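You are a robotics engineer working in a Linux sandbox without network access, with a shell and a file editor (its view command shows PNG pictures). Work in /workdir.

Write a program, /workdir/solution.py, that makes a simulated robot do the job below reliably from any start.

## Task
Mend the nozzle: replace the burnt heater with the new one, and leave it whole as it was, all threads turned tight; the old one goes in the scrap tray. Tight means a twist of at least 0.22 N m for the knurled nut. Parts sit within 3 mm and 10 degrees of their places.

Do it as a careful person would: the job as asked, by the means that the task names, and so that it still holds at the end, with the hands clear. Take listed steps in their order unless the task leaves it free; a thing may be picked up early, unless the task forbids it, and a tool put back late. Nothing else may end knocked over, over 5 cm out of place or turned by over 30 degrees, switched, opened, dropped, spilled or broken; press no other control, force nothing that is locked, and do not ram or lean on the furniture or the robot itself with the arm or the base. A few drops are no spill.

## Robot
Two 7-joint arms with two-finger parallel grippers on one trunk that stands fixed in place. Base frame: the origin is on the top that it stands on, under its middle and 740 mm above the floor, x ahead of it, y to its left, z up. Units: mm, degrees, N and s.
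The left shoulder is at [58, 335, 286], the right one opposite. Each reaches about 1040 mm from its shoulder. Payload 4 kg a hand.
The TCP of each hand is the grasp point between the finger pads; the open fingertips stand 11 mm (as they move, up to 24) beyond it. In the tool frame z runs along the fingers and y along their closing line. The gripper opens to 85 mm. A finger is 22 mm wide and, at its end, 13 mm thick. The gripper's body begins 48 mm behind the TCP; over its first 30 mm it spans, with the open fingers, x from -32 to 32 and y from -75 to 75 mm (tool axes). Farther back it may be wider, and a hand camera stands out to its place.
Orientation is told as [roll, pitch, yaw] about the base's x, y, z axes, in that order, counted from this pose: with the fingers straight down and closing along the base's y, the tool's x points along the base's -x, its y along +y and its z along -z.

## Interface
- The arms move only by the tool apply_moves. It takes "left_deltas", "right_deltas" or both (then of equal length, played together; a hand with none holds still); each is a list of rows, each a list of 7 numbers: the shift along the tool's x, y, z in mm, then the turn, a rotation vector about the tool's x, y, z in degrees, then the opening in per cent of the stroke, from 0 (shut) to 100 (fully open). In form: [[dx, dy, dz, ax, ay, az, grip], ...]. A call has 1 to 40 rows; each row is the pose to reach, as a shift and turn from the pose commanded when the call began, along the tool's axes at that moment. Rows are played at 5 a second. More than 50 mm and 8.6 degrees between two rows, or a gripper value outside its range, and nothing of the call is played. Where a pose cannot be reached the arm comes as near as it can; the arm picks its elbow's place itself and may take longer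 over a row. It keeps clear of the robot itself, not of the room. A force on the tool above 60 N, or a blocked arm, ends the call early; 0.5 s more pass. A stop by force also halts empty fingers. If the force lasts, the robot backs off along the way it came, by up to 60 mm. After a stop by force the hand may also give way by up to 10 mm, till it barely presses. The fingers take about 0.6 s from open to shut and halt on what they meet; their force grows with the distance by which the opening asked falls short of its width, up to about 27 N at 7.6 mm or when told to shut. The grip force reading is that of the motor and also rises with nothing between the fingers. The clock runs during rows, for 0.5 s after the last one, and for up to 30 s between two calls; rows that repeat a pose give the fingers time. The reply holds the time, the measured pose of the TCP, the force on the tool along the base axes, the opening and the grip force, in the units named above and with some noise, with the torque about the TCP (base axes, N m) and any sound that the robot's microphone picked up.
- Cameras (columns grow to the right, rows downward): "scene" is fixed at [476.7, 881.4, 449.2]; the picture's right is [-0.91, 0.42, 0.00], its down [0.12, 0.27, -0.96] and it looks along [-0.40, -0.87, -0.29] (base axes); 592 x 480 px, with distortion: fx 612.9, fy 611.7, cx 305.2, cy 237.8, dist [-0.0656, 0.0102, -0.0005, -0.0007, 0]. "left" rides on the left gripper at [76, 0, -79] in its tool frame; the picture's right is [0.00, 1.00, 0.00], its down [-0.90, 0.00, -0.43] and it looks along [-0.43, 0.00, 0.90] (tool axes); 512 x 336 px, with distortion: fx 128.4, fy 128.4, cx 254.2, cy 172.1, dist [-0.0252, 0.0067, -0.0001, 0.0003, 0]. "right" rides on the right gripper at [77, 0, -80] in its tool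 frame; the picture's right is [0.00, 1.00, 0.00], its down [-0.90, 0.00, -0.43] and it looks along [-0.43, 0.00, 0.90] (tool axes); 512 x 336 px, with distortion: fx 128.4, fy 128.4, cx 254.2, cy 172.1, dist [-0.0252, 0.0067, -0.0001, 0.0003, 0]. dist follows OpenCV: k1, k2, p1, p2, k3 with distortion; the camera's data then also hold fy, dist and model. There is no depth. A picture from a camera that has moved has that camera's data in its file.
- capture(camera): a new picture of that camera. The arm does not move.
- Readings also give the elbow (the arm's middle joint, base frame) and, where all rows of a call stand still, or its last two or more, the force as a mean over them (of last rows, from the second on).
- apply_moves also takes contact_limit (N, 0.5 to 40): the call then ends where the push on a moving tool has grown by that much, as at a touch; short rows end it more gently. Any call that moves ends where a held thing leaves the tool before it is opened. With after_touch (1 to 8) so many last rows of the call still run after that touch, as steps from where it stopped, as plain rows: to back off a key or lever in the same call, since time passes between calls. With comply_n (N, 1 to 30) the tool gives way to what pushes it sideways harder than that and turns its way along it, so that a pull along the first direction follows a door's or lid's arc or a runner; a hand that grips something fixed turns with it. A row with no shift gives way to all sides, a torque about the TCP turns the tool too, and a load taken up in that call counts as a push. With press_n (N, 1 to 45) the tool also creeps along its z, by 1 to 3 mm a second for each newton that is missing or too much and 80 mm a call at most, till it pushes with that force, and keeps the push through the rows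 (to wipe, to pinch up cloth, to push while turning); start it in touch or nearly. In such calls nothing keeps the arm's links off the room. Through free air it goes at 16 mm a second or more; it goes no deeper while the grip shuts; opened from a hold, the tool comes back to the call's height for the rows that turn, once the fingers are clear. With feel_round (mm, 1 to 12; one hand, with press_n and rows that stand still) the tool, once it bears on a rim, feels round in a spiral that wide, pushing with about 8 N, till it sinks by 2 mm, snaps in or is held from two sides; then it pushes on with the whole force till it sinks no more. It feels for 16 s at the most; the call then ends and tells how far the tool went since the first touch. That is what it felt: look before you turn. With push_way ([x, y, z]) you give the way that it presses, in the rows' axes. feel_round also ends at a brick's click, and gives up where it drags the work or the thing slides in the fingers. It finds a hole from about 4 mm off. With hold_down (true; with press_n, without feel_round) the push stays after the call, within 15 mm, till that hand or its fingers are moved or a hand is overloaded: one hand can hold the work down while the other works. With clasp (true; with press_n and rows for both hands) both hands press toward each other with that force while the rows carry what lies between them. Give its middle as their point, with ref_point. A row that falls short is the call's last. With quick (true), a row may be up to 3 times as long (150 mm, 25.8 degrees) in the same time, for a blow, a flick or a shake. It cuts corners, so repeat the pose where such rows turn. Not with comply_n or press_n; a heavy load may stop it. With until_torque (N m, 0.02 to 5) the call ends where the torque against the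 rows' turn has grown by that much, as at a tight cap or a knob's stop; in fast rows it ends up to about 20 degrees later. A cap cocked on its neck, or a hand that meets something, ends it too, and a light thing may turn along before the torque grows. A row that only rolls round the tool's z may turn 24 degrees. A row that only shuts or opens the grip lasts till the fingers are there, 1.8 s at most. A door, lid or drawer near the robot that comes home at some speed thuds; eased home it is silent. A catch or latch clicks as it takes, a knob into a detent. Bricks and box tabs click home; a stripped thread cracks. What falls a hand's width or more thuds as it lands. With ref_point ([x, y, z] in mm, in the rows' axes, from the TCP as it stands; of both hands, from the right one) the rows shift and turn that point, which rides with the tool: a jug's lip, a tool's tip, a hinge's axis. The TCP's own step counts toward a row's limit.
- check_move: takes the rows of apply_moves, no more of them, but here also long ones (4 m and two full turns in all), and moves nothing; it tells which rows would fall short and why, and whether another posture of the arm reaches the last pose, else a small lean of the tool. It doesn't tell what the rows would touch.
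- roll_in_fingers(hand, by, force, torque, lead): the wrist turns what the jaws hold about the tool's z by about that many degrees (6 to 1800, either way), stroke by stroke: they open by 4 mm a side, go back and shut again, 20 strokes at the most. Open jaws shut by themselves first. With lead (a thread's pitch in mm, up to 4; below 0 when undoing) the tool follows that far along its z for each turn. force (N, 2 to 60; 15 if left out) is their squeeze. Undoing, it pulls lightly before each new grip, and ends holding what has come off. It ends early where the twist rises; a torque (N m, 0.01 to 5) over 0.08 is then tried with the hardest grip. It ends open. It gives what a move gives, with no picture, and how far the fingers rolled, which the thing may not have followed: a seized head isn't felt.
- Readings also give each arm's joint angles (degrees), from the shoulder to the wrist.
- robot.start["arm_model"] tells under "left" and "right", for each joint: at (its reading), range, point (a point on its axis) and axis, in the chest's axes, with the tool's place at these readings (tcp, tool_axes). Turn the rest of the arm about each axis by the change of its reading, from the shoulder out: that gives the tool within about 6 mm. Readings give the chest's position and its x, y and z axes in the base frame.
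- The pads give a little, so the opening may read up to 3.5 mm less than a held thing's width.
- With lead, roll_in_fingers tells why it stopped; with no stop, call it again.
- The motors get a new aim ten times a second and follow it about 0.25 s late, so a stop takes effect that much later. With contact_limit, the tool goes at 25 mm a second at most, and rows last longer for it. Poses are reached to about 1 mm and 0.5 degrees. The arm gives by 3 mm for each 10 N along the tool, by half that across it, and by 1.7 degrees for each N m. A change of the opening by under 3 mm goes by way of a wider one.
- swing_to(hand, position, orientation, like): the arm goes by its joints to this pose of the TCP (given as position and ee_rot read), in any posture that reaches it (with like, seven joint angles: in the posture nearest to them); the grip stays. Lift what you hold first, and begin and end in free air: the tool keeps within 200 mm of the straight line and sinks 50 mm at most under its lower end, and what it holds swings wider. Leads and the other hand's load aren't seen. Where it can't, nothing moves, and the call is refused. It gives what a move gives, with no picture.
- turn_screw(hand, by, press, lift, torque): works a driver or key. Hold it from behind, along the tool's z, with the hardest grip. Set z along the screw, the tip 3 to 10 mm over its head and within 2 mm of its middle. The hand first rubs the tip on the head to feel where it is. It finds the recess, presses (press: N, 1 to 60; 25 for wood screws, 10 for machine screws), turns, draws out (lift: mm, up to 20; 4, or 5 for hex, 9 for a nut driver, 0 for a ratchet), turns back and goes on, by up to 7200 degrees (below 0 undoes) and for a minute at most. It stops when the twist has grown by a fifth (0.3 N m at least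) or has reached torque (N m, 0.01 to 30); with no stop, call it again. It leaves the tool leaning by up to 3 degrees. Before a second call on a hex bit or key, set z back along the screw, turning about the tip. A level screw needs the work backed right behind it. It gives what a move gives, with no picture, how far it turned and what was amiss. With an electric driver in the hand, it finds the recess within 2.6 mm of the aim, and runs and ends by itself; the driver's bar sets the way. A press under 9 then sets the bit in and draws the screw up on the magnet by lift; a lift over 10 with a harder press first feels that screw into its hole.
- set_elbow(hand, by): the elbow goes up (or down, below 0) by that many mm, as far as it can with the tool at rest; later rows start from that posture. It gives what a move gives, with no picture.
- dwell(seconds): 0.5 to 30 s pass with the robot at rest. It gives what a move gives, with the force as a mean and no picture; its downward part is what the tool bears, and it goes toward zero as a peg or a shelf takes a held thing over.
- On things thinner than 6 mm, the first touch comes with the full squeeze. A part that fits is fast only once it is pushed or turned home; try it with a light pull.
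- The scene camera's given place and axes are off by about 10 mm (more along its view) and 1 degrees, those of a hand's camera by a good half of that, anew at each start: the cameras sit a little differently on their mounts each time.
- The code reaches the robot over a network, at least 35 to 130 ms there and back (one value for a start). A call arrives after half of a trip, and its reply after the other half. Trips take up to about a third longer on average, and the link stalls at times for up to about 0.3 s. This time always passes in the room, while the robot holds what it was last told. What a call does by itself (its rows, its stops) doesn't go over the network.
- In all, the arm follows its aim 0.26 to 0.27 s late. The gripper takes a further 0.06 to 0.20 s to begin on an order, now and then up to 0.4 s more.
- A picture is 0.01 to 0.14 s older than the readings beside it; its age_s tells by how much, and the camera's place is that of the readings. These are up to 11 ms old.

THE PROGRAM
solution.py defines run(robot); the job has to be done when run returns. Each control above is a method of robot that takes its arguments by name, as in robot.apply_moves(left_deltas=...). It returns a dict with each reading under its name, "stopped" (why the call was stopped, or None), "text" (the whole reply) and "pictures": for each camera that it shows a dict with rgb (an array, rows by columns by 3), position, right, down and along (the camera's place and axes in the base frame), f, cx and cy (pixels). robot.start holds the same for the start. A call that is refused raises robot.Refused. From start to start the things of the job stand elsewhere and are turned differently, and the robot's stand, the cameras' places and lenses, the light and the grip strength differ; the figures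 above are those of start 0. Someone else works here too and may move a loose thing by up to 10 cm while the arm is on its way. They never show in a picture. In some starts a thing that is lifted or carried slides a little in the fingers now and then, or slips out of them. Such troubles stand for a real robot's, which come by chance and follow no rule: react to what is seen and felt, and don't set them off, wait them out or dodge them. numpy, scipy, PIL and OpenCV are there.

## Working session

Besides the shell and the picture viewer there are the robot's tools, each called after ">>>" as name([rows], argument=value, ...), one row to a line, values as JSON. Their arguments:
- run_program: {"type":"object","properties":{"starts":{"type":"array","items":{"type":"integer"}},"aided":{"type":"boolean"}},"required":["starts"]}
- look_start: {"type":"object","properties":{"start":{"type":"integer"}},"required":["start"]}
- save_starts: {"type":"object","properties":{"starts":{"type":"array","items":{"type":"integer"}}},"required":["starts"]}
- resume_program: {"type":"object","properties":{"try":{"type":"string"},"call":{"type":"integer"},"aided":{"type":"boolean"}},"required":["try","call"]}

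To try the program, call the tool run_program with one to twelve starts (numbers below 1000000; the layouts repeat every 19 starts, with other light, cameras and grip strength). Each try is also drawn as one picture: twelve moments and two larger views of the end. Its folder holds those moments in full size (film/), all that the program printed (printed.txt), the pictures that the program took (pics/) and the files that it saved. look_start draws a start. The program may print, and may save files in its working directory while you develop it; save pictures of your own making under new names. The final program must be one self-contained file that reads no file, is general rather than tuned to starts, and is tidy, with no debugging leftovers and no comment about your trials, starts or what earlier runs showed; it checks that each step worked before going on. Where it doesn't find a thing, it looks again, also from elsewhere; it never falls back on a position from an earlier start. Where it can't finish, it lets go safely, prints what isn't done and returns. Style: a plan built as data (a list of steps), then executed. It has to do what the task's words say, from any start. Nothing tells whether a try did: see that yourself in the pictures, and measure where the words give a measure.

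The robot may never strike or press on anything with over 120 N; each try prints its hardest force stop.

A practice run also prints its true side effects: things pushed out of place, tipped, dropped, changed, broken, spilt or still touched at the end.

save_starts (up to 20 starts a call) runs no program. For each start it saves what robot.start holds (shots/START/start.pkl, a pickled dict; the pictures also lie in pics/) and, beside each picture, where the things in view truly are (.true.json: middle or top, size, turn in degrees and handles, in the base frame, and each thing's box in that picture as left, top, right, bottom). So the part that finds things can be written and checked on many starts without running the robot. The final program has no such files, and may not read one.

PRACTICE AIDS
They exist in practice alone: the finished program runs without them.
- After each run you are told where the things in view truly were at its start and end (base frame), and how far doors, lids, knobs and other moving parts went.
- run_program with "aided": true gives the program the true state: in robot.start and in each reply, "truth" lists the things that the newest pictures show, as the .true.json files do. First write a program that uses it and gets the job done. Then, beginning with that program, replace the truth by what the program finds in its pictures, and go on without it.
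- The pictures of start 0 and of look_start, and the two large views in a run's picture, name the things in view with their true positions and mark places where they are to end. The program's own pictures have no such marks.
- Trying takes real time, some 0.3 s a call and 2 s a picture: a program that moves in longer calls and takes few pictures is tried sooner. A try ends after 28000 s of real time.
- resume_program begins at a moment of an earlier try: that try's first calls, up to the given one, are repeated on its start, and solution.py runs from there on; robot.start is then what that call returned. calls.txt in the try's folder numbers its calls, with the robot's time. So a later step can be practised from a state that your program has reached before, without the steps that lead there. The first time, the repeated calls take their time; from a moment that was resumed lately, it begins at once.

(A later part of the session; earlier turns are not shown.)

```bash
cd /workdir && cat src/f_eyes.py
```

```text
# ---------------------------------------------------------------- seeing the things

MOUNT_DOUBT = (4.5, 4.5, 4.5, 0.45, 0.45, 0.45)


class Eyes:
    """The cameras, how they are mounted, and the views taken since anything last moved."""

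    def __init__(self, robot, bench):
        self.robot, self.bench = robot, bench
        self.mounts, self.views = {}, []

    def look(self, camera):
        blockers = []
        for arm in self.bench.arms:
            blockers += arm_solids(arm.shoulder, arm.reading('elbow'), arm.pose)
            blockers += (finger_solids if arm.name == camera else hand_solids)(arm.pose, arm.width)
        picture = self.robot.capture(camera=camera)['pictures'][camera]
        self.views.append(View(camera, picture, self.mounts.get(camera, np.eye(4)), blockers))

    def look_afresh(self, camera):
        self.views = []
        self.look(camera)

    def calibrate(self, camera, thing, doubt, needed):
        """Find how a camera is mounted from its views of a thing. Returns the thing's pose, refined within the doubt."""
        views = [view for view in self.views if view.camera == camera]
        solids = self.bench.solids(thing)
        pose, mount = fit(thing.model, thing.pose, views, solids, doubt, thing.pose, MOUNT_DOUBT)
        if rating(thing.model, pose, views, solids, mount) < needed:
            return None
        for view in views:
            view.frame = view.frame @ mount
        self.mounts[camera] = self.mounts.get(camera, np.eye(4)) @ mount
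        return pose

    def measure_nozzle(self, camera):
        """Find where exactly the nozzle stands and which way its fork points."""
        post = self.bench.things['nozzle']
        pose = self.calibrate(camera, post, (6, 6, 0, 0, 0, 3), 1.5 * post.clarity)
        if pose is None:
            raise Trouble('the pictures of the nozzle do not agree')
        views = [view for view in self.views if view.camera == camera]
        post.pose = max(pose, pose @ at(yaw=180), key=lambda way: self.plate_shown(way, views))

    def plate_shown(self, pose, views):
        """How well the blue in the views agrees with the parts of the plate that the nozzle's fork leaves in sight."""
        points = carry(pose, [(x, y, PLATE[2]) for x in range(-45, 46, 5) for y in range(-55, 56, 5)])
        hiding, total = placed(self.bench.things['nozzle'].model.hiding, pose), 0.0
        for view in views:
            blue = sample(view.maps['blue'], view.pixels(carry(np.linalg.inv(view.frame), points[None])))
            total += np.sum((blue - 0.5) * in_sight(place_of(view.frame), points, hiding + view.blockers))
        return total

    def nearest_views(self, pose):
        return sorted(self.views, key=lambda view: norm(place_of(view.frame - pose)))[:4]

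    def with_plug(self, part, *poses):
        """That one of a heater's poses, turned about its axis, where the views show its plug, and whether surely."""
        views, solids = self.nearest_views(poses[0]), self.bench.solids(part)
        poses = np.concatenate([pose @ at(yaw=np.arange(0, 360, 5)) for pose in poses])
        tips = place_of(poses @ at(37, 0, 11))
        poses, tips = poses[tips[:, 2] > 3], tips[tips[:, 2] > 3]
        evidence = np.array([sum(match(part.plug_face(pose), pose[None], view, solids, 1.5, 0.8)[:, 0] for view in views)
                             for pose in poses]) @ (1, -0.2)
        best = np.argmax(evidence)
        pose, _ = fit(part.plug_face(poses[best]), poses[best], views, solids, (0, 0, 0, 0, 0, 2.5), poses[best])
        return pose, evidence[best] > evidence[norm(tips - tips[best]) > 20].max(initial=0) + 2

    def holes_shown(self, guard, pose):
        """How much darker the views show a guard at a pose along its rows of holes than beside them."""
        normals = spin('z', np.arange(0, 360, 3))[:, :3, 0]
        heights = np.add.outer(np.add.outer((0, -5.5, 5.5), np.arange(-2, 2.5)), HOLE_ROWS)
        points = carry(pose, guard.radius * normals + heights[..., None, None] * UP)
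        total = weight = 0.0
        for view in self.nearest_views(pose):
            eye, middle = place_of(view.frame), points[0, 2, 0]
            facing = dot(unit(eye - middle), normals @ pose[:3, :3].T)
            weights = (facing > 0.45) * in_sight(eye, middle, self.bench.solids(guard) + view.blockers)
            pixels = view.pixels(carry(np.linalg.inv(view.frame), points.reshape(-1, len(normals), 3)))
            row, below, above = np.log(sample(view.rgb, pixels).mean(-1) + 0.05).reshape(points.shape[:-1])
            weights = weights * pixels[2].all(0) / norm(eye - middle) ** 2
            total, weight = total + (np.minimum(below, above) - row) @ weights, weight + weights.sum()
        return np.max(np.min(total, -1)) / (weight + 1e-4)

    def turned_right(self, part, pose):
        """A part's pose with its top and its plug where the views show them, and whether they leave no doubt."""
        ways = [pose, part.end_over_end(pose)][:1 + (part.tumbled or pose[2, 2] < 0.5)]
        if part.key == 'plug':
            return self.with_plug(part, *ways)
        if part.key == 'slot' and len(ways) > 1:
            shown = [self.holes_shown(part, way) for way in ways]
            return ways[np.argmax(shown)], max(shown) > max(min(shown), 0) + 0.02
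        return pose, True

    def on_post(self, part):
        """The rating and pose of a part if it has dropped over the post."""
        solids = self.bench.solids(part)
        poses = at(*place_of(self.bench.post)[:2], np.arange(part.seat, POST_TOP - 10, 1.5), yaw_of(self.bench.post))
        pose = poses[np.argmax(sum(match(part.model, poses, view, solids, 1.5, 0.5)[0] for view in self.views))]
        return rating(part.model, pose, self.views, solids), pose

    def locate(self, thing, around, insist):
        """Search the views for a lost thing, most of all round a point, and set its pose if they tell it.

        With insist, the likeliest way round will do for a part. Returns where a part was glimpsed, or None.
        """
        bench, last = self.bench, thing.pose
        if last is None:
            grade, pose = find(thing.model, thing.stances, self.views, bench.solids(), bench.centre, 650)
        else:
            grade, pose = find(thing.model, thing.stances, self.views, bench.solids(), place_of(last), 330, around)
        if not isinstance(thing, Part):
            thing.pose, thing.lost = (pose, False) if grade > thing.clarity else (last, True)
            return None
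        place = 'bench' if pose is None or not bench.in_tray(thing, pose) else 'tray'
        if last is not None and bench.by_post(place_of(last), 25):
            grade_on_post, pose_on_post = self.on_post(thing)
            if grade_on_post > max(grade - 0.1, thing.clarity):
                grade, pose, place, thing.tumbled = grade_on_post, pose_on_post, 'post', False
        if grade < thing.clarity:
            return None
        if last is not None and pose[2, 2] > 0.5:
            pose = at(*place_of(pose), yaw_of(last))
        pose, sure = self.turned_right(thing, raised(pose, TRAY_FLOOR * (place == 'tray')))
        close = sum(norm(place_of(view.frame - pose)) < 300 for view in self.views)
        if insist or (sure and close > 1):
            thing.pose, thing.place, thing.lost, thing.tumbled = pose, place, False, False
        return thing.middle(pose)

    def confirm(self, thing):
        """Correct a thing's pose by the newest views. Returns whether they show it about there."""
        if self.views[-1].camera not in self.mounts:
            return self.calibrate(self.views[-1].camera, thing, np.zeros(6), thing.clarity) is not None
        solids, turnable = self.bench.solids(thing), thing is self.bench.tray or thing.fallen
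        doubt = (3.5, 3.5, 0, 0, 0, 5 * turnable)
        pose, _ = fit(thing.model, thing.pose, self.views, solids, doubt, at(*thing.middle(thing.pose)))
        if rating(thing.model, pose, self.views, solids) < thing.clarity:
            return False
        thing.pose = pose
        return True

    def check_hold(self, arm):
        """See how a part sits in the fingers, and correct the arm's hold if it has slid."""
        self.look_afresh(arm.name)
        part, tool = arm.part, arm.pose
        pads = tool @ at(z=fingertip(arm.width) - 8)
        expected = tool @ arm.hold
        pose, _ = fit(part.model, expected, self.views, [], (1.5, 0, 5, 0, 2.5, 0), pads)
        before, after = (rating(part.model, way, self.views, []) for way in (expected, pose))
        if after > max(1.2 * before, part.clarity):
            arm.hold = np.linalg.inv(tool) @ pose
```

```bash
cd /workdir && cat src/g_job.py
```

```text
# ---------------------------------------------------------------- the steps of the job

SHIFTS = [at(yaw=a) @ at(r, yaw=-a) for r, step in ((1.2, 90), (2.2, 60), (3.4, 45)) for a in range(0, 360, step)]
TURNS = [at(yaw=sign * angle) for angle in np.arange(3.5, 22, 3.5) for sign in (1, -1)]
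FIRM_TWIST = 0.33
SEARCH_ROUND = np.vstack([np.zeros((3, 3)), place_of(at(yaw=np.arange(7) * 360 * 3 / 7) @ at(220))])


class Job:
    """The steps that the plan names. Each one checks its result, raises Trouble if it is bad, and can be run again."""

    def __init__(self, robot):
        readings = dict(robot.start)
        self.arms = [Arm(robot, name, readings) for name in ('left', 'right')]
        self.bench = Bench(self.arms)
        self.eyes = Eyes(robot, self.bench)
        self.nut = self.bench.things['nut']
        self.undone = 0.0

    # ---- getting about

    def travel(self, arm, goal, opening=STROKE, depth=0.0):
        """Move one arm to where it can go down by a depth, after sending the other one to its rest."""
        for other in self.arms:
            if other is not arm or (arm.wrist_flipped and not arm.part):
                self.rest(other)
        why = arm.travel(goal, self.bench.obstacles(arm) + [LOOSE_THINGS], opening, depth)
        if why and (why in (NO_ROUTE, FELL_SHORT) or not arm.part):
            self.bench.barred.append((arm, goal))
        if why:
            raise Trouble(f'the {arm.name} arm did not get there: {why}')

    def rest(self, arm):
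        """Take an arm out of the way, by swinging its joints if no path leads there."""
        _, halfway, goal = arm.high_poses()
        solids = self.bench.obstacles(arm) + [LOOSE_THINGS]

        def rests():
            return norm(place_of(arm.aim - goal)) < 10 and not arm.wrist_flipped

        if not rests():
            arm.travel(halfway if arm.wrist_flipped else goal, solids, STROKE)
        if not rests():
            arm.go(raised(arm.aim, max(0, SWING_HEIGHT - arm.aim[2, 3])), 15)
        for way in [goal], [halfway, goal], arm.high_poses():
            if not rests() and arm.pose[2, 3] > SWING_HEIGHT - 50:
                for pose in way:
                    arm.swing(pose)
        if not rests():
            raise Trouble(f'the {arm.name} arm cannot get out of the way')

    def recover(self):
        """Note a part that has slipped out, and bring the hands up to where they can move freely."""
        for arm in self.arms:
            slipped = arm.part and not arm.grips(arm.part)
            if slipped:
                part, arm.part = arm.part, None
                part.pose, part.lost, part.tumbled = arm.pose @ arm.hold, True, True
            if not arm.part and not arm.opening:
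                arm.set_opening(max(arm.width, 52) + 20)
            lowest = place_of(arm.pose @ (arm.hold if arm.part else at(z=24)))
            clear = POST_TOP + 12 if self.bench.by_post(lowest, 30) else 70
            if lowest[2] < clear:
                arm.go(raised(arm.aim, clear - lowest[2]), 10)
            if slipped:
                self.eyes.look_afresh(arm.name)

    def withdraw(self):
        self.recover()
        for arm in self.arms:
            if arm.part:
                self.put(self.bench.move_from_hand(arm, 'bench'))
        for arm in self.arms:
            self.rest(arm)

    # ---- finding things

    def look_round(self):
        """Raise both hands and swing them to their rests, taking pictures of the bench on the way."""
        for rank, arm in enumerate(sorted(self.arms, key=lambda arm: -arm.side * arm.pose[1, 3])):
            arm.go(raised(arm.aim, max(0, SWING_HEIGHT - arm.aim[2, 3])))
            for lookout in arm.high_poses()[1 - rank:]:
                arrived = arm.swing(lookout)
                self.eyes.look(arm.name)
            if not arrived:
                raise Trouble(f'the {arm.name} arm cannot get out of the way')
        self.eyes.look('scene')

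    def look_at(self, target, distance, arms=None):
        """Take a picture of a point from a side from which it has not been seen yet."""
        arms = arms or [arm for arm in self.arms if arm.part] or self.arms
        for attempt in range(3, -1, -1):
            move = self.bench.lookout(target, distance, [place_of(view.frame) for view in self.eyes.views], arms)
            try:
                self.travel(move.arm, move.goal, move.arm.clear_width)
                return self.eyes.look(move.arm.name)
            except Trouble as trouble:
                if NO_ROUTE not in str(trouble) or not attempt:
                    raise

    def seek(self, name):
        """Find a thing in the pictures at hand, or else in new ones from more and more places."""
        thing = self.bench.things[name]
        centre = around = self.bench.centre if thing.pose is None else place_of(thing.pose) * (1, 1, 0)
        glimpses = 0
        for offset in SEARCH_ROUND:
            glimpse = self.eyes.locate(thing, around, glimpses > 4)
            if not thing.lost:
                return
            glimpses += glimpse is not None
            around, distance = (centre + offset, 260) if glimpse is None else (glimpse, 100)
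            self.look_at(around, distance)
        raise Trouble(f'the {name} is nowhere to be seen')

    def survey_nozzle(self):
        """Look down on the nozzle and all round it, with the arm that stands farther from it."""
        self.bench.worker = max(self.arms, key=lambda arm: norm(arm.shoulder - self.bench.centre))
        for _ in range(2):
            self.look_at(self.bench.centre, 330, [self.bench.worker])

    def measure_nozzle(self):
        """Look closely at the nozzle from several sides, which also tells how the hand's camera is mounted."""
        self.bench.choose_worker()
        for _ in range(4):
            self.look_at(self.bench.centre + 115 * UP, 85, [self.bench.worker])
        self.eyes.measure_nozzle(self.bench.worker.name)
        for name in ('nut', 'ring', 'guard', 'burnt heater'):
            part = self.bench.things[name]
            part.pose, part.lost = self.bench.seat(part), False
        self.bench.choose_worker()

    def confirm(self, thing):
        """Make sure from the newest picture that a thing is where it is thought to be."""
        if not self.eyes.confirm(thing):
            thing.lost = True
            raise Trouble(f'the {thing.name} is not where it was')

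    # ---- moving parts

    def bring(self, name, place):
        """Bring a part to the post, the bench or the tray, by way of the bench if need be."""
        bench, part = self.bench, self.bench.things[name]
        for _ in range(8):
            for thing in (bench.tray, part):
                if thing.lost:
                    self.seek(thing.name)
            if part.place == 'tray' and not bench.in_tray(part, part.pose):
                part.place = 'bench'
            if part.place == place and (part.seated or place != 'post'):
                return
            holder = next((arm for arm in self.arms if arm.part is part), None)
            move = bench.move_from_hand(holder, place) if holder else bench.next_move(part, place)
            if not holder:
                self.pick(part, move)
            self.put(move)
        raise Trouble(f'the {name} does not get to the {place}')

    def pick(self, part, move):
        arm, up, planned = move.arm, hover_height(part.pose, part.place), part.pose @ move.grip
        self.travel(arm, raised(planned, up), part.clear_opening, up)
        if part.place != 'post':
            self.eyes.look_afresh(arm.name)
            self.confirm(part)
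        tool = part.pose @ move.grip
        if norm(place_of(tool - planned)) > 7 or norm(step_between(planned, tool)[3:]) > 10:
            raise Trouble(f'the {part.name} has shifted')
        way_down = at(z=np.r_[np.arange(up, 0, -5), 0]) @ tool
        blocked = arm.play(way_down[[0, 0]]) or arm.play(way_down, contact_limit=8) or norm(place_of(arm.pose - tool)) > 6
        if not blocked:
            arm.set_opening(0)
        if blocked or not arm.grips(part):
            arm.let_go(part.clear_opening, raised(tool, up))
            self.bench.barred += [(arm, tool)] * bool(blocked)
            part.lost = True
            self.eyes.look_afresh(arm.name)
            raise Trouble(f'the fingers missed the {part.name}')
        self.lift(arm, part)

    def lift(self, arm, part):
        """Raise a part that the fingers have shut on."""
        tool = at(*place_of(arm.pose - arm.aim)) @ arm.aim
        arm.part, arm.hold = part, np.linalg.inv(tool) @ part.pose
        arm.hold[1, 3] = 0
        up, part.place, part.seated = hover_height(part.pose, part.place), 'hand', False
        why = arm.go(raised(arm.aim, up), 10)
        if why or not arm.grips(part):
            raise Trouble(f'the {part.name} did not come up: {why}')

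    def put(self, move):
        arm, part, goal = move.arm, move.arm.part, move.goal
        up = hover_height(goal, move.place)
        self.travel(arm, raised(goal, up) @ np.linalg.inv(arm.hold), depth=up)
        self.eyes.check_hold(arm)
        if move.place == 'tray':
            self.confirm(self.bench.tray)
        arm.go(raised(goal, up) @ np.linalg.inv(arm.hold))
        if move.place == 'post':
            self.thread_on(arm, goal)
        elif abs(self.lower(arm, goal)) > 12:
            self.bench.bumps.append(drum(goal, part.radius, 0, 40))
            raise Trouble(f'the {part.name} did not come to rest at the height of the {move.place}')
        part.lost, part.seated = part.fallen or part.tumbled, move.place == 'post'
        part.pose, part.place = goal, move.place
        arm.let_go(part.clear_opening, raised(arm.aim, up))
        if move.place != 'post':
            self.eyes.look_afresh(arm.name)
            for thing in [part] * (not part.lost) + [self.bench.tray] * (move.place == 'tray'):
                self.confirm(thing)

    def lower(self, arm, goal):
        """Lower the held part till it touches. Returns how far above the goal its foot then is."""
        above = arm.touch_down(goal @ np.linalg.inv(arm.hold))
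        if not arm.grips(arm.part):
            raise Trouble(f'the {arm.part.name} slipped out of the fingers')
        return above

    def thread_on(self, arm, seat):
        """Lower the held part over the post, feeling for the way where it catches."""
        part, shifts, turns, goal = arm.part, list(SHIFTS), list(TURNS), seat
        while (above := self.lower(arm, goal)) > part.leeway:
            on_key = part.key and above < 26
            if not (turns if on_key else shifts):
                part.tumbled = True
                raise Trouble(f'the {part.name} does not go down the post')
            if on_key and part.key == 'slot':
                self.feel_for_slot(arm, seat)
                turns = turns[4:]
            else:
                goal = seat @ (turns if on_key else shifts).pop(0)
            arm.go(raised(arm.aim, 3))
            tool = goal @ np.linalg.inv(arm.hold)
            arm.go(raised(tool, arm.aim[2, 3] - tool[2, 3]))
        if part.key == 'plug':
            self.feel_fork(arm, goal)

    def feel_fork(self, arm, goal):
        """Turn the heater gently both ways to be sure that its plug is in the fork, and seat it in the middle."""
        def turned(angle, pose):
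            return goal @ at(yaw=angle) @ np.linalg.inv(goal) @ pose

        arm.go(raised(arm.aim, 2))
        middle, stops = arm.aim, []
        for way in (1, -1):
            if not arm.play(turned(way * np.arange(0, 14.0), middle), until_torque=0.12):
                arm.part.tumbled = True
                raise Trouble('the plug of the heater is not in the fork')
            stops.append(wrap(yaw_of(arm.pose) - yaw_of(middle)))
            arm.go(middle)
        self.lower(arm, goal @ at(yaw=np.mean(stops)))

    def feel_for_slot(self, arm, seat):
        """Turn the guard, pressing it lightly on the plug, till its slot drops over that."""
        first, last = self.stroke_yaws()
        tools = lambda yaws: at(*place_of(seat)[:2], height, yaws) @ arm.part.grip(0)
        height = arm.pose[2, 3] - arm.part.grip(0)[2, 3]
        for _ in range(int(400 / (last - first)) + 2):
            now = last - (last + 20 - yaw_of(arm.aim)) % 360 + 20
            if arm.play(raised(tools(np.r_[now, now, np.arange(now, last, 5.0)]), -3), until_torque=0.3):
                arm.hold = np.linalg.inv(arm.pose @ at(yaw=6)) @ at(*place_of(arm.pose @ arm.hold), yaw_of(seat))
                return
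            self.regrip(arm, arm.part, tools, first)
        raise Trouble('the slot of the guard does not find the plug')

    def regrip(self, arm, part, tools, yaw):
        """Open the fingers, turn the wrist to a yaw and shut them on a part; tools gives the poses for yaws."""
        now = self.bench.work_yaws.mean() + wrap(yaw_of(arm.aim) - self.bench.work_yaws.mean())
        way = tools(np.linspace(now, yaw, int(abs(now - yaw) / 20) + 2))
        poses = np.concatenate([way[:1], way[:1], way, way[-1:].repeat(4, 0)])
        why = arm.play(poses, [2 * part.radius + 13] * (len(poses) - 3) + [0] * 3)
        if why or not arm.grips(part):
            raise Trouble(f'the fingers missed the {part.name}: {why}')

    # ---- the nut

    def stroke_yaws(self):
        """The tool's yaws at the two ends of a stroke on the post; undoing goes from the first to the second."""
        yaws = self.bench.work_yaws
        half = min(90, (yaws[-1] - yaws[0]) / 2 - 5)
        return yaws.mean() - half, yaws.mean() + half

    def on_nut(self, yaws, further=0.0):
        """Tool poses that hold the nut where it is on its thread, or when it is undone further."""
        rise = PITCH * (np.clip(self.undone, 0, THREAD_TURN) + further) / 360
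        return at(*self.bench.centre[:2], NUT_HOME + rise, yaws) @ self.nut.grip(0)

    def reach_nut(self, yaw):
        arm, tool = self.bench.worker, self.on_nut(yaw)
        self.travel(arm, raised(tool, 45), self.nut.clear_opening, 45)
        if arm.go(tool, 5, contact_limit=8):
            raise Trouble('the fingers do not get down to the nut')

    def stroke(self, start, turns, **options):
        """Take the nut at a yaw and turn it through the rows of turns. Returns why that ended early, or None."""
        arm = self.bench.worker
        self.regrip(arm, self.nut, self.on_nut, start)
        why = arm.play(self.on_nut(start + turns, turns), **options)
        self.undone += turns[-1] / 2 + wrap(yaw_of(arm.pose) - start - turns[-1] / 2)
        return why

    def unscrew(self):
        """Undo the nut stroke by stroke till it yields to a light pull, and set it aside."""
        arm, nut = self.bench.worker, self.nut
        first, last = self.stroke_yaws()
        if nut.lost:
            self.seek('nut')
        if nut.place == 'post':
            self.reach_nut(first)
        while nut.place == 'post':
            why = self.stroke(first, np.linspace(0, last - first, int((last - first) / 18) + 2)[1:])
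            if why or self.undone > THREAD_TURN + 1500:
                raise Trouble('the nut does not come off')
            if self.undone > THREAD_TURN - 100 and not arm.go(raised(arm.aim, 8), 2, contact_limit=5):
                nut.pose = at(*self.bench.centre[:2], arm.pose[2, 3] - nut.grip(0)[2, 3])
                self.lift(arm, nut)
        self.undone = THREAD_TURN
        self.bring('nut', 'bench')

    def screw_on(self):
        """Run the nut down stroke by stroke, slowly towards the end, till a second pull finds it tight."""
        arm, nut = self.bench.worker, self.nut
        first, last = self.stroke_yaws()
        if self.undone >= THREAD_TURN:
            self.bring('nut', 'post')
        self.reach_nut(last)
        tight = False
        while self.undone > -720:
            fast = np.arange(15, min(last - first, self.undone - 100) + 1, 15.0)
            turns = np.r_[fast, np.arange(15 * len(fast), last - first, 1.2 if tight else 2.5)[1:]]
            before, was_tight = self.undone, tight
            tight = self.stroke(last, -turns, until_torque=FIRM_TWIST)
            if tight and was_tight and before - self.undone < 20:
                arm.let_go(nut.clear_opening, raised(arm.aim, 45))
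                if self.undone < 400:
                    return
                self.unscrew()
                raise Trouble('the nut jammed on its thread')
        self.undone = THREAD_TURN
        raise Trouble('the nut does not get tight')


PLAN = [
    ('look round the bench', Job.look_round),
    ('find the nozzle', Job.seek, 'nozzle'),
    ('look at it from above', Job.survey_nozzle),
    ('find the leaflet', Job.seek, 'leaflet'),
    ('measure the nozzle', Job.measure_nozzle),
    ('find the scrap tray', Job.seek, 'scrap tray'),
    ('find the new heater', Job.seek, 'new heater'),
    ('unscrew the nut and set it aside', Job.unscrew),
    ('set the clamp ring aside', Job.bring, 'ring', 'bench'),
    ('set the heat guard aside', Job.bring, 'guard', 'bench'),
    ('put the burnt heater in the scrap tray', Job.bring, 'burnt heater', 'tray'),
    ('fit the new heater', Job.bring, 'new heater', 'post'),
    ('refit the heat guard', Job.bring, 'guard', 'post'),
    ('refit the clamp ring', Job.bring, 'ring', 'post'),
    ('screw the nut on tight', Job.screw_on),
    ('take the hands away', Job.withdraw),
]


def attempt(job, step, arguments, tries):
    """Run a step, recovering and running it again after trouble. Returns whether it worked."""
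    job.bench.barred = []
    for count in range(tries):
        try:
            if count:
                (job.recover if count % 4 else job.withdraw)()
            step(job, *arguments)
            return True
        except Exception as trouble:
            print(f'Trouble: {trouble}.')
    return False


def run(robot):
    job = Job(robot)
    for index, (title, step, *arguments) in enumerate(PLAN):
        print(f'Step {index + 1}: {title}.')
        if not attempt(job, step, arguments, 12):
            attempt(job, Job.withdraw, (), 2)
            print('Not done: ' + '; '.join(title for title, *_ in PLAN[index:]) + '.')
            return
    print('The nozzle is mended.')
```

```bash
cd /workdir && cat dev/build.sh dev/logx.py dev/shadow.py dev/mkresume.py dev/ed.py dev/lg.sh; nproc; free -g
```

```text
#!/bin/bash
# build.sh final|shadow [extra dev files]
cd /workdir
case $1 in
final) cat src/*.py > solution.py;;
shadow) cat src/*.py dev/logx.py dev/shadow.py ${@:2} > solution.py;;
esac
python -c "import ast;ast.parse(open('solution.py').read())"


# ================= dev only
import builtins, pickle, time
_log = open('log.txt', 'w')
def log(*a): builtins.print(*a, file=_log, flush=True)
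class Spy:
    """wraps the robot: logs calls, saves pictures with the truth"""
    def __init__(s, robot):
        s.r = robot; s.start = robot.start; s.Refused = robot.Refused; s.n = 0; s.t0 = time.time(); s.last = dict(robot.start); s.calls = 0; s.truth = {}
        s.note(robot.start)
        pickle.dump(robot.start, open('start.pkl', 'wb'))
    def note(s, r):
        for t in r.get('truth', []):
            if 'centre' in t or t['name']=='scrap tray':
                o = s.truth.get(t['name']); s.truth[t['name']] = t
    def __getattr__(s, name):
        def f(**kw):
            t = time.time()
            if 'onstate' in s.__dict__: s.onstate()
            try: r = getattr(s.r, name)(**kw)
            except s.Refused as e:
                s.calls += 1
                log('   #%d REFUSED' % s.calls, name, str(e)[:300]); raise
            s.calls += 1; s.note(r)
            if name == 'capture':
                pickle.dump(dict(r, readings={k: v for k, v in s.last.items() if k not in ('pictures', 'text', 'truth', 'arm_model')}, known=dict(s.truth), tag=getattr(s, 'tag', None) if 'tag' in s.__dict__ else None), open('snap%03d_%s.pkl' % (s.n, kw['camera']), 'wb'))
                log('   #%d snap%03d_%s' % (s.calls, s.n, kw['camera'])); s.n += 1
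            elif name == 'check_move':
                if 'fall short' in r['text']: log('   #%d check' % s.calls, r['text'][r['text'].find('('):][:70])
            else:
                s.last.update(r)
                h = kw.get('hand') or [k[:-7] for k in kw if k.endswith('_deltas')][0]
                ex = {k: v for k, v in r.items() if not k.startswith(('left', 'right', 'chest')) and k not in ('text', 'truth', 'pictures', 'stopped', 'time_s') and not k.startswith('stopped')}
                log(('   #%d %s %s t%.0f/%.0f p%s r%s F%s T%.2f w%.1f q%s %s %s' % (s.calls, name[:5], h[0], r['time_s'], time.time() - s.t0, r[h + '_position'], r[h + '_ee_rot'], r.get(h + '_mean force', r[h + '_wrist_force']), r[h + '_wrist_torque'][2], r[h + '_grip_width'], [round(q) for q in r[h + '_joint angles']], (r['stopped'] or '').replace('stopped in row', 'STOP').replace('; the commanded pose is now the measured one', '').replace(' (left hand)', '').replace(' (right hand)', '').replace('the force on the tool changed by as much as was asked; the commanded pose now lies on the row\'s line, as far along as the tool got', 'touch'), ex or '')).replace(',', ''))
            return r
        return f


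TN={'nut':'knurled nut','ring':'clamp ring','guard':'heat guard','burnt heater':'burnt heater','new heater':'heater','scrap tray':'scrap tray','leaflet':'leaflet','nozzle':'knurled nut'}
SPY=None
np.set_printoptions(suppress=True,precision=1,linewidth=200)
def true_pose(t,th):
    if th.name=='scrap tray': return at(*t.get('top',t.get('centre'))[:2],0,t['yaw'])
    if th.name=='leaflet': return at(*t['centre'][:2],0,t['yaw'])@at(0,-96.5,0)
    if th.name=='nozzle': return at(*t['centre'][:2],0,t['yaw']-90)
    return at(*t['centre'],t['yaw']-90)@at(-11.5*(th.key=='plug'),0,-th.height/2)
def err(th,pose):
    t=SPY.truth.get(TN[th.name])
    if pose is None or t is None: return f'{th.name} pose={None if pose is None else np.r_[place_of(pose),yaw_of(pose)]} truth={t}'
    if 20<t.get('tilt',0) or pose[2,2]<0.8: return f'{th.name} FALLEN mid={th.middle(pose)} axis={pose[:3,2].round(2).tolist()} truth={t}'
    P=true_pose(t,th); return f'{th.name} at {place_of(pose)} err {place_of(pose-P)} yaw {wrap(yaw_of(pose)-yaw_of(P)):.1f} tilt {np.degrees(np.arccos(min(pose[2,2],1))):.1f}/{t.get("tilt")}'
def hook(cls,name,after=None,before=None):
    f=getattr(cls,name)
    def g(s,*a,**k):
        b=before(s,*a) if before else None; t=time.time(); r=f(s,*a,**k)
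        if after: log(name,after(s,r,b,*a),'%.1fs'%(time.time()-t))
        return r
    setattr(cls,name,g)
_rating=rating; RAT=[]
def rating(*a):
    r=_rating(*a); RAT.append(round(float(r),2)); return r
def rats():
    r=list(RAT); RAT.clear(); return r
def tag(s,cam):
    B=s.bench; SPY.tag=dict(things={n:(p.place,p.pose,p.lost,getattr(p,'tumbled',0)) for n,p in B.things.items()},mounts=dict(s.mounts),hold={a.name:(a.part.name,a.hold) for a in B.arms if a.part},fresh=not s.views,why=[f.function for f in inspect.stack()[2:6]])
import inspect,sys,traceback
hook(Eyes,'look',before=tag)
hook(Eyes,'locate',lambda s,r,b,th,*a:f'{(th.name+' lost') if th.lost else err(th,th.pose)} {th.place} glimpse={r} {rats()}')
hook(Eyes,'confirm',lambda s,r,b,th:f'{r} {err(th,th.pose)} moved {place_of(th.pose-b)} {rats()}',lambda s,th:th.pose)
hook(Eyes,'measure_nozzle',lambda s,r,b,c:f"{err(s.bench.things['nozzle'],s.bench.post)}")
hook(Eyes,'calibrate',lambda s,r,b,c,*a:f"{c} mount {step_between(np.eye(4),s.mounts.get(c,np.eye(4)))} {rats()}")
hook(Eyes,'check_hold',lambda s,r,b,a:f'{err(a.part,a.pose@a.hold)} change {step_between(b,a.hold)} {rats()}',lambda s,a:a.hold.copy())
hook(Eyes,'with_plug',lambda s,r,b,p,*pose:f'{r[1]} {err(p,r[0])}')
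hook(Eyes,'holes_shown',lambda s,r,b,p,pose:f'{r:.3f} {pose[:3,2]}')
hook(Job,'feel_fork',lambda *a:'ok')
hook(Job,'lower',lambda s,r,b,a,g:f'{a.part.name} above {r:.1f}')
hook(Job,'stroke',lambda s,r,b,*a:f'undone {s.undone:.0f} {bool(r)}')
hook(Bench,'choose_worker',lambda s,r,b:f'{s.worker.name} {s.work_yaws[[0,-1]]}')
for n in('next_move','move_from_hand'): hook(Bench,n,lambda s,r,b,*a:f'{r.arm.name} {r.place} score {r.score:.0f} put {tool_numbers(r.goal@r.grip)}')
def print(*a):
    log('==',*a)
    if sys.exc_info()[0] not in (None,Trouble): log(traceback.format_exc())
    if not a[0].startswith('Step') and a[0] not in SAID: builtins.print(a[0][:110]); SAID.add(a[0])
SAID=set(); RESUME=None; STEP=[0]; STATES=open('states.pkl','wb')
def getstate(J):
    B=J.bench
    return dict(call=SPY.calls,step=STEP[0],things={n:(p.place,p.pose,p.lost,getattr(p,'tumbled',0),getattr(p,'seated',0)) for n,p in B.things.items()},mounts=J.eyes.mounts,worker=B.worker and B.worker.name,yaws=B.work_yaws,nut=J.undone,arms={a.name:(a.aim,a.opening,a.part and a.part.name,a.hold) for a in J.arms})
def setstate(J,S):
    B=J.bench
    for n,v in S['things'].items(): p=B.things[n]; p.place,p.pose,p.lost,p.tumbled,p.seated=(*v,v[0]=='post')[:5]
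    J.eyes.mounts=S['mounts']; B.work_yaws=S['yaws']; J.undone=S['nut']
    for a in J.arms:
        if a.name==S['worker']: B.worker=a
        if a.name in S['arms']: a.aim,a.opening,n,a.hold=S['arms'][a.name]; a.part=B.things.get(n)
def prelude(J): pass
_init=Job.__init__
def init(J,robot):
    _init(J,robot); SPY.onstate=lambda:(pickle.dump(getstate(J),STATES),STATES.flush())
    if RESUME: setstate(J,RESUME); SPY.calls=RESUME['call']; J.recover(); prelude(J)
Job.__init__=init
_attempt=attempt
def attempt(job,step,arguments,tries):
    k=[i for i,p in enumerate(PLAN) if p[1] is step and list(p[2:])==list(arguments)][0]; STEP[0]=k
    if RESUME and k<RESUME['step']: return True
    return _attempt(job,step,arguments,tries)
_run=run
def run(robot):
    global SPY
    if RESUME:
        for k,v in RESUME['start'].items(): robot.start.setdefault(k,v)
    SPY=Spy(robot)
    try: _run(SPY)
    except SystemExit: pass
    except Exception:
        log(traceback.format_exc()); builtins.print(traceback.format_exc()[-400:])
# mkresume.py run_dir call  -> dev/res.py (append to the shadow build)
import sys,pickle,base64,glob,os,numpy as np
d,call=sys.argv[1],int(sys.argv[2]); S=None
if os.path.exists(d+'/states.pkl'):
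    f=open(d+'/states.pkl','rb')
    try:
        while True:
            s=pickle.load(f)
            if s['call']==call: S=s
    except EOFError: pass
else:
    t=pickle.load(open(sorted(glob.glob(d+'/snap*.pkl'))[-1],'rb'))['tag']; th={n:(v[0],v[1],False,False) for n,v in t['things'].items()}; th['new heater']=('bench',th['new heater'][1],True,True)
    S=dict(call=call,step=11,things=th,mounts=t['mounts'],worker='left',yaws=np.arange(330,591,10.),nut=1470.,arms={})
st=pickle.load(open(d+'/start.pkl','rb')); S['start']={k:v for k,v in st.items() if k not in('pictures','text','truth')}
open('/workdir/dev/res.py','w').write("import base64\nRESUME=pickle.loads(base64.b64decode(%r))\n"%base64.b64encode(pickle.dumps(S)).decode()); print('step',S['step'])
def sub(f,a,b,n=1):
    f='/workdir/'+(f if '.' in f else 'src/'+f+'.py'); s=open(f).read(); assert s.count(a)>=1,(f,a); assert n==0 or s.count(a)==n,(f,a,s.count(a)); open(f,'w').write(s.replace(a,b))
def between(f,a,b,new):
    f='/workdir/'+(f if '.' in f else 'src/'+f+'.py'); s=open(f).read(); i=s.index(a); j=s.index(b,i) if b else len(s); open(f,'w').write(s[:i]+new+s[j:])
#!/bin/bash
# lg.sh run [width]: the log without plain moves
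grep -vE '^   #[0-9]+ (apply|swing)[^S]*$' /workdir/runs/$1*/log.txt | sed -E "s/'name': '[a-z ]*', //; s/'size': [^]]*\], //; s/, 'foot_top_z[^}]*//; s/  +/ /g" | cut -c1-${2:-210}
2
               total        used        free      shared  buff/cache   available
Mem:               3           0           3           0           0           3
Swap:              0           0           0
```

```bash
cd /workdir && cat dev/p3.py; cat runs/030*/log.txt | cut -c1-520; ls runs | tail -5
```

```text
def tr(name):
    r=SPY.r.capture(camera='scene'); r2=SPY.r.capture(camera='left')
    t=[t for t in r['truth']+r2['truth'] if t['name']==name]
    return t and (t[0]['centre'],t[0]['tilt'])
def prelude(J):
    B=J.bench; a=B.worker; p=a.part; seat=B.seat(p)
    for k,(dx,dy,press,wide) in enumerate([(0,0,4,4),(2,0,4,4),(0,2,4,4),(-2.5,0,2,4),(0,-2.5,2,4),(3,3,4,6),(-3,2,6,6)]):
        goal=at(dx,dy)@seat; tool=at(*place_of(goal),yaw_of(a.aim@a.hold))@np.linalg.inv(a.hold)
        a.go(raised(tool,25)); above=a.touch_down(tool); log('TRY',dx,dy,'above %.1f'%above)
        if above>6:
            t0=a.readings['time_s']
            r=a.robot.apply_moves(**a.rows([a.aim]*3,0),press_n=press,feel_round=wide); a.readings.update(r); a.aim=a.pose
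            log('FEEL dt %.1f above %.1f'%(r['time_s']-t0,a.pose[2,3]-tool[2,3]),[l for l in r['text'].split('\n') if not l.startswith(('left','right','chest','time'))])
        log('   truth',tr('knurled nut'))
        a.go(raised(a.aim,20),10)
    raise SystemExit
   #176 apply l t405/1 p[121.2 -100.7 177.2] r[-0.1 0.2 150.6] F[-0.7 0.7 0.4] T-0.03 w36.8 q[95 25 19 101 -10 56 -43]  
   #177 apply l t407/4 p[120.6 -99.7 162.2] r[0.1 0.4 150.7] F[0.5 -1.0 0.4] T0.00 w36.8 q[95 26 19 102 -10 52 -43] STOP 6: touch 
TRY 0 0 above 12.6
   #178 apply l t415/17 p[122.3 -101.3 152.2] r[0.1 -0.1 150.6] F[0.4 -1.22 2.56] T0.02 w36.8 q[94 28 18 102 -10 52 -42] STOP 3: it sank and bears again or is held from two sides {'the left tool went since the first touch': [1.6 -1.6 -9.8]}
FEEL dt 8.1 above 2.6 ['the left tool went since the first touch: [1.6, -1.6, -9.8]', 'stopped in row 3 (left hand): it sank and bears again, or is held from two sides; the commanded pose is now the measured one']
   truth ([120.0, -100.0, 132.0], 0)
   #179 apply l t417/22 p[122.1 -101.1 175.8] r[0.2 0.0 150.6] F[0.1 -0.9 5.1] T-0.03 w0.0 q[94 25 18 101 -9 55 -43] STOP 2: the held thing left the tool 
   #180 apply l t418/23 p[122.2 -101.1 175.8] r[0.7 -0.1 150.5] F[-2.5 0.4 7.1] T0.02 w0.0 q[94 25 18 101 -10 55 -43]  
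   #181 apply l t419/25 p[123.0 -100.1 175.8] r[0.8 -0.1 150.5] F[-0.2 0.0 1.1] T0.00 w0.0 q[94 25 18 101 -10 54 -42] STOP 3: touch 
TRY 2 0 above 26.2
   #182 apply l t432/37 p[124.1 -99.7 175.7] r[0.4 -0.2 150.5] F[-0.59 0.42 4.05] T-0.02 w0.0 q[94 25 17 101 -9 55 -43]  
FEEL dt 12.6 above 26.1 []
   truth ([120.0, -100.0, 132.0], 0)
   #183 apply l t433/40 p[125.4 -99.0 193.9] r[0.4 -0.1 150.5] F[-0.6 -0.4 0.1] T0.00 w0.0 q[94 24 18 100 -9 58 -43]  
   #184 apply l t434/41 p[121.1 -98.6 175.9] r[-0.1 0.2 150.5] F[0.1 0.1 0.0] T0.02 w0.0 q[94 25 17 101 -9 55 -44] STOP 1: the force on the tool passed its limit at 60 N (the readings are from after the stop) {'stops so far': '1 the hardest at 60 N'}
   #185 apply l t435/42 p[121.2 -98.5 175.8] r[-0.1 0.2 150.5] F[0.4 -0.1 0.2] T-0.01 w0.0 q[94 25 17 101 -8 55 -44] STOP 3: touch {'stops so far': '1 the hardest at 60 N'}
TRY 0 2 above 26.2
   #186 apply l t452/59 p[119.6 -95.3 175.8] r[0.2 -0.3 150.5] F[-2.04 -0.54 3.96] T0.01 w0.0 q[93 25 16 102 -9 55 -44]  {'the left tool went since the first touch': [-1.5 3.1 -0.1] 'stops so far': '1 the hardest at 60 N'}
FEEL dt 17.2 above 26.2 ['the left tool went since the first touch: [-1.5, 3.1, -0.1]', 'stops so far: 1, the hardest at 60 N']
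   truth ([120.0, -100.0, 132.0], 0)
   #187 apply l t454/62 p[120.7 -94.5 193.8] r[0.0 -0.2 150.5] F[-0.4 0.7 0.8] T-0.02 w0.0 q[94 23 16 100 -8 58 -45]  {'stops so far': '1 the hardest at 60 N'}
   #188 apply l t455/63 p[119.1 -98.3 175.9] r[-0.1 0.3 150.5] F[-0.6 3.5 8.0] T-0.02 w0.0 q[94 25 16 101 -8 55 -45]  {'stops so far': '1 the hardest at 60 N'}
   #189 apply l t456/64 p[119.7 -98.8 175.8] r[-0.1 0.2 150.5] F[-0.5 0.2 0.9] T0.01 w0.0 q[93 25 16 101 -8 55 -45] STOP 3: touch {'stops so far': '1 the hardest at 60 N'}
TRY -2.5 0 above 26.2
   #190 apply l t473/80 p[118.1 -100.9 176.0] r[-0.1 0.3 150.5] F[-0.01 0.48 2.16] T-0.01 w0.0 q[93 25 15 101 -8 55 -46]  {'the left tool went since the first touch': [-1.8 -2.1 0.0] 'stops so far': '1 the hardest at 60 N'}
FEEL dt 17.3 above 26.4 ['the left tool went since the first touch: [-1.8, -2.1, 0.0]', 'stops so far: 1, the hardest at 60 N']
   truth ([120.0, -100.0, 132.0], 0)
   #191 apply l t475/84 p[117.2 -100.4 194.1] r[0.0 0.3 150.5] F[-0.3 0.5 0.4] T0.00 w0.0 q[94 24 16 99 -7 58 -46]  {'stops so far': '1 the hardest at 60 N'}
   #192 apply l t475/85 p[120.6 -104.1 175.9] r[0.1 -0.2 150.4] F[-1.4 0.4 4.5] T0.04 w0.0 q[92 26 15 100 -8 56 -45]  {'stops so far': '1 the hardest at 60 N'}
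   #193 apply l t476/86 p[120.9 -103.3 175.9] r[-0.1 -0.2 150.5] F[-0.1 0.6 1.0] T0.00 w0.0 q[92 26 15 100 -8 56 -45] STOP 3: touch {'stops so far': '1 the hardest at 60 N'}
TRY 0 -2.5 above 26.3
   #194 apply l t494/102 p[122.1 -105.2 175.6] r[0.0 -0.1 150.5] F[0.1 0.51 2.07] T-0.01 w0.0 q[92 26 14 100 -8 56 -45]  {'the left tool went since the first touch': [1.8 -2.5 -0.1] 'stops so far': '1 the hardest at 60 N'}
FEEL dt 17.3 above 26.0 ['the left tool went since the first touch: [1.8, -2.5, -0.1]', 'stops so far: 1, the hardest at 60 N']
   truth ([120.0, -100.0, 132.0], 0)
   #195 apply l t495/105 p[122.6 -105.1 195.0] r[0.1 -0.1 150.5] F[0.0 -0.1 -0.6] T0.01 w0.0 q[92 24 14 98 -7 59 -45]  {'stops so far': '1 the hardest at 60 N'}
   #196 apply l t496/106 p[125.7 -98.6 175.7] r[0.2 -0.1 150.4] F[-0.7 -1.7 3.9] T-0.02 w0.0 q[91 25 14 101 -8 55 -44]  {'stops so far': '1 the hardest at 60 N'}
   #197 apply l t497/107 p[125.4 -98.3 175.8] r[0.0 -0.2 150.5] F[0.0 0.0 0.9] T-0.02 w0.0 q[91 25 14 101 -7 55 -44] STOP 3: touch {'stops so far': '1 the hardest at 60 N'}
TRY 3 3 above 26.2
   #198 apply l t514/124 p[122.0 -97.9 175.8] r[-0.2 0.0 150.5] F[0.1 -0.5 4.11] T0.02 w0.0 q[91 25 13 101 -7 55 -46]  {'the left tool went since the first touch': [-3.5 0.4 0.0] 'stops so far': '1 the hardest at 60 N'}
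FEEL dt 17.3 above 26.2 ['the left tool went since the first touch: [-3.5, 0.4, 0.0]', 'stops so far: 1, the hardest at 60 N']
   truth ([120.0, -100.0, 132.0], 0)
   #199 apply l t516/128 p[122.9 -97.0 194.9] r[-0.2 0.0 150.5] F[0.1 -0.5 -0.6] T0.02 w0.0 q[91 23 13 99 -6 58 -46]  {'stops so far': '1 the hardest at 60 N'}
   #200 apply l t517/129 p[119.5 -98.2 175.8] r[0.2 0.1 150.6] F[1.6 1.0 4.1] T0.00 w0.0 q[91 25 13 101 -7 54 -46]  {'stops so far': '1 the hardest at 60 N'}
   #201 apply l t518/130 p[119.3 -98.1 175.8] r[0.1 -0.1 150.5] F[-0.4 0.6 1.6] T-0.05 w0.0 q[91 25 13 101 -7 55 -46] STOP 3: touch {'stops so far': '1 the hardest at 60 N'}
TRY -3 2 above 26.2
   #202 apply l t535/148 p[121.9 -94.8 175.9] r[0.4 -0.1 150.4] F[-1.46 0.22 5.99] T-0.03 w0.0 q[90 24 12 102 -6 54 -46]  {'the left tool went since the first touch': [2.3 3.3 0.0] 'stops so far': '1 the hardest at 60 N'}
FEEL dt 17.3 above 26.3 ['the left tool went since the first touch: [2.3, 3.3, 0.0]', 'stops so far: 1, the hardest at 60 N']
   truth ([120.0, -100.0, 132.0], 0)
   #203 apply l t536/151 p[123.7 -93.9 192.9] r[0.2 0.0 150.5] F[0.3 0.0 -0.5] T0.05 w0.0 q[90 23 12 100 -6 57 -46]  {'stops so far': '1 the hardest at 60 N'}
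029_start208
029_start209
029_start210
029_start211
030_start207
```

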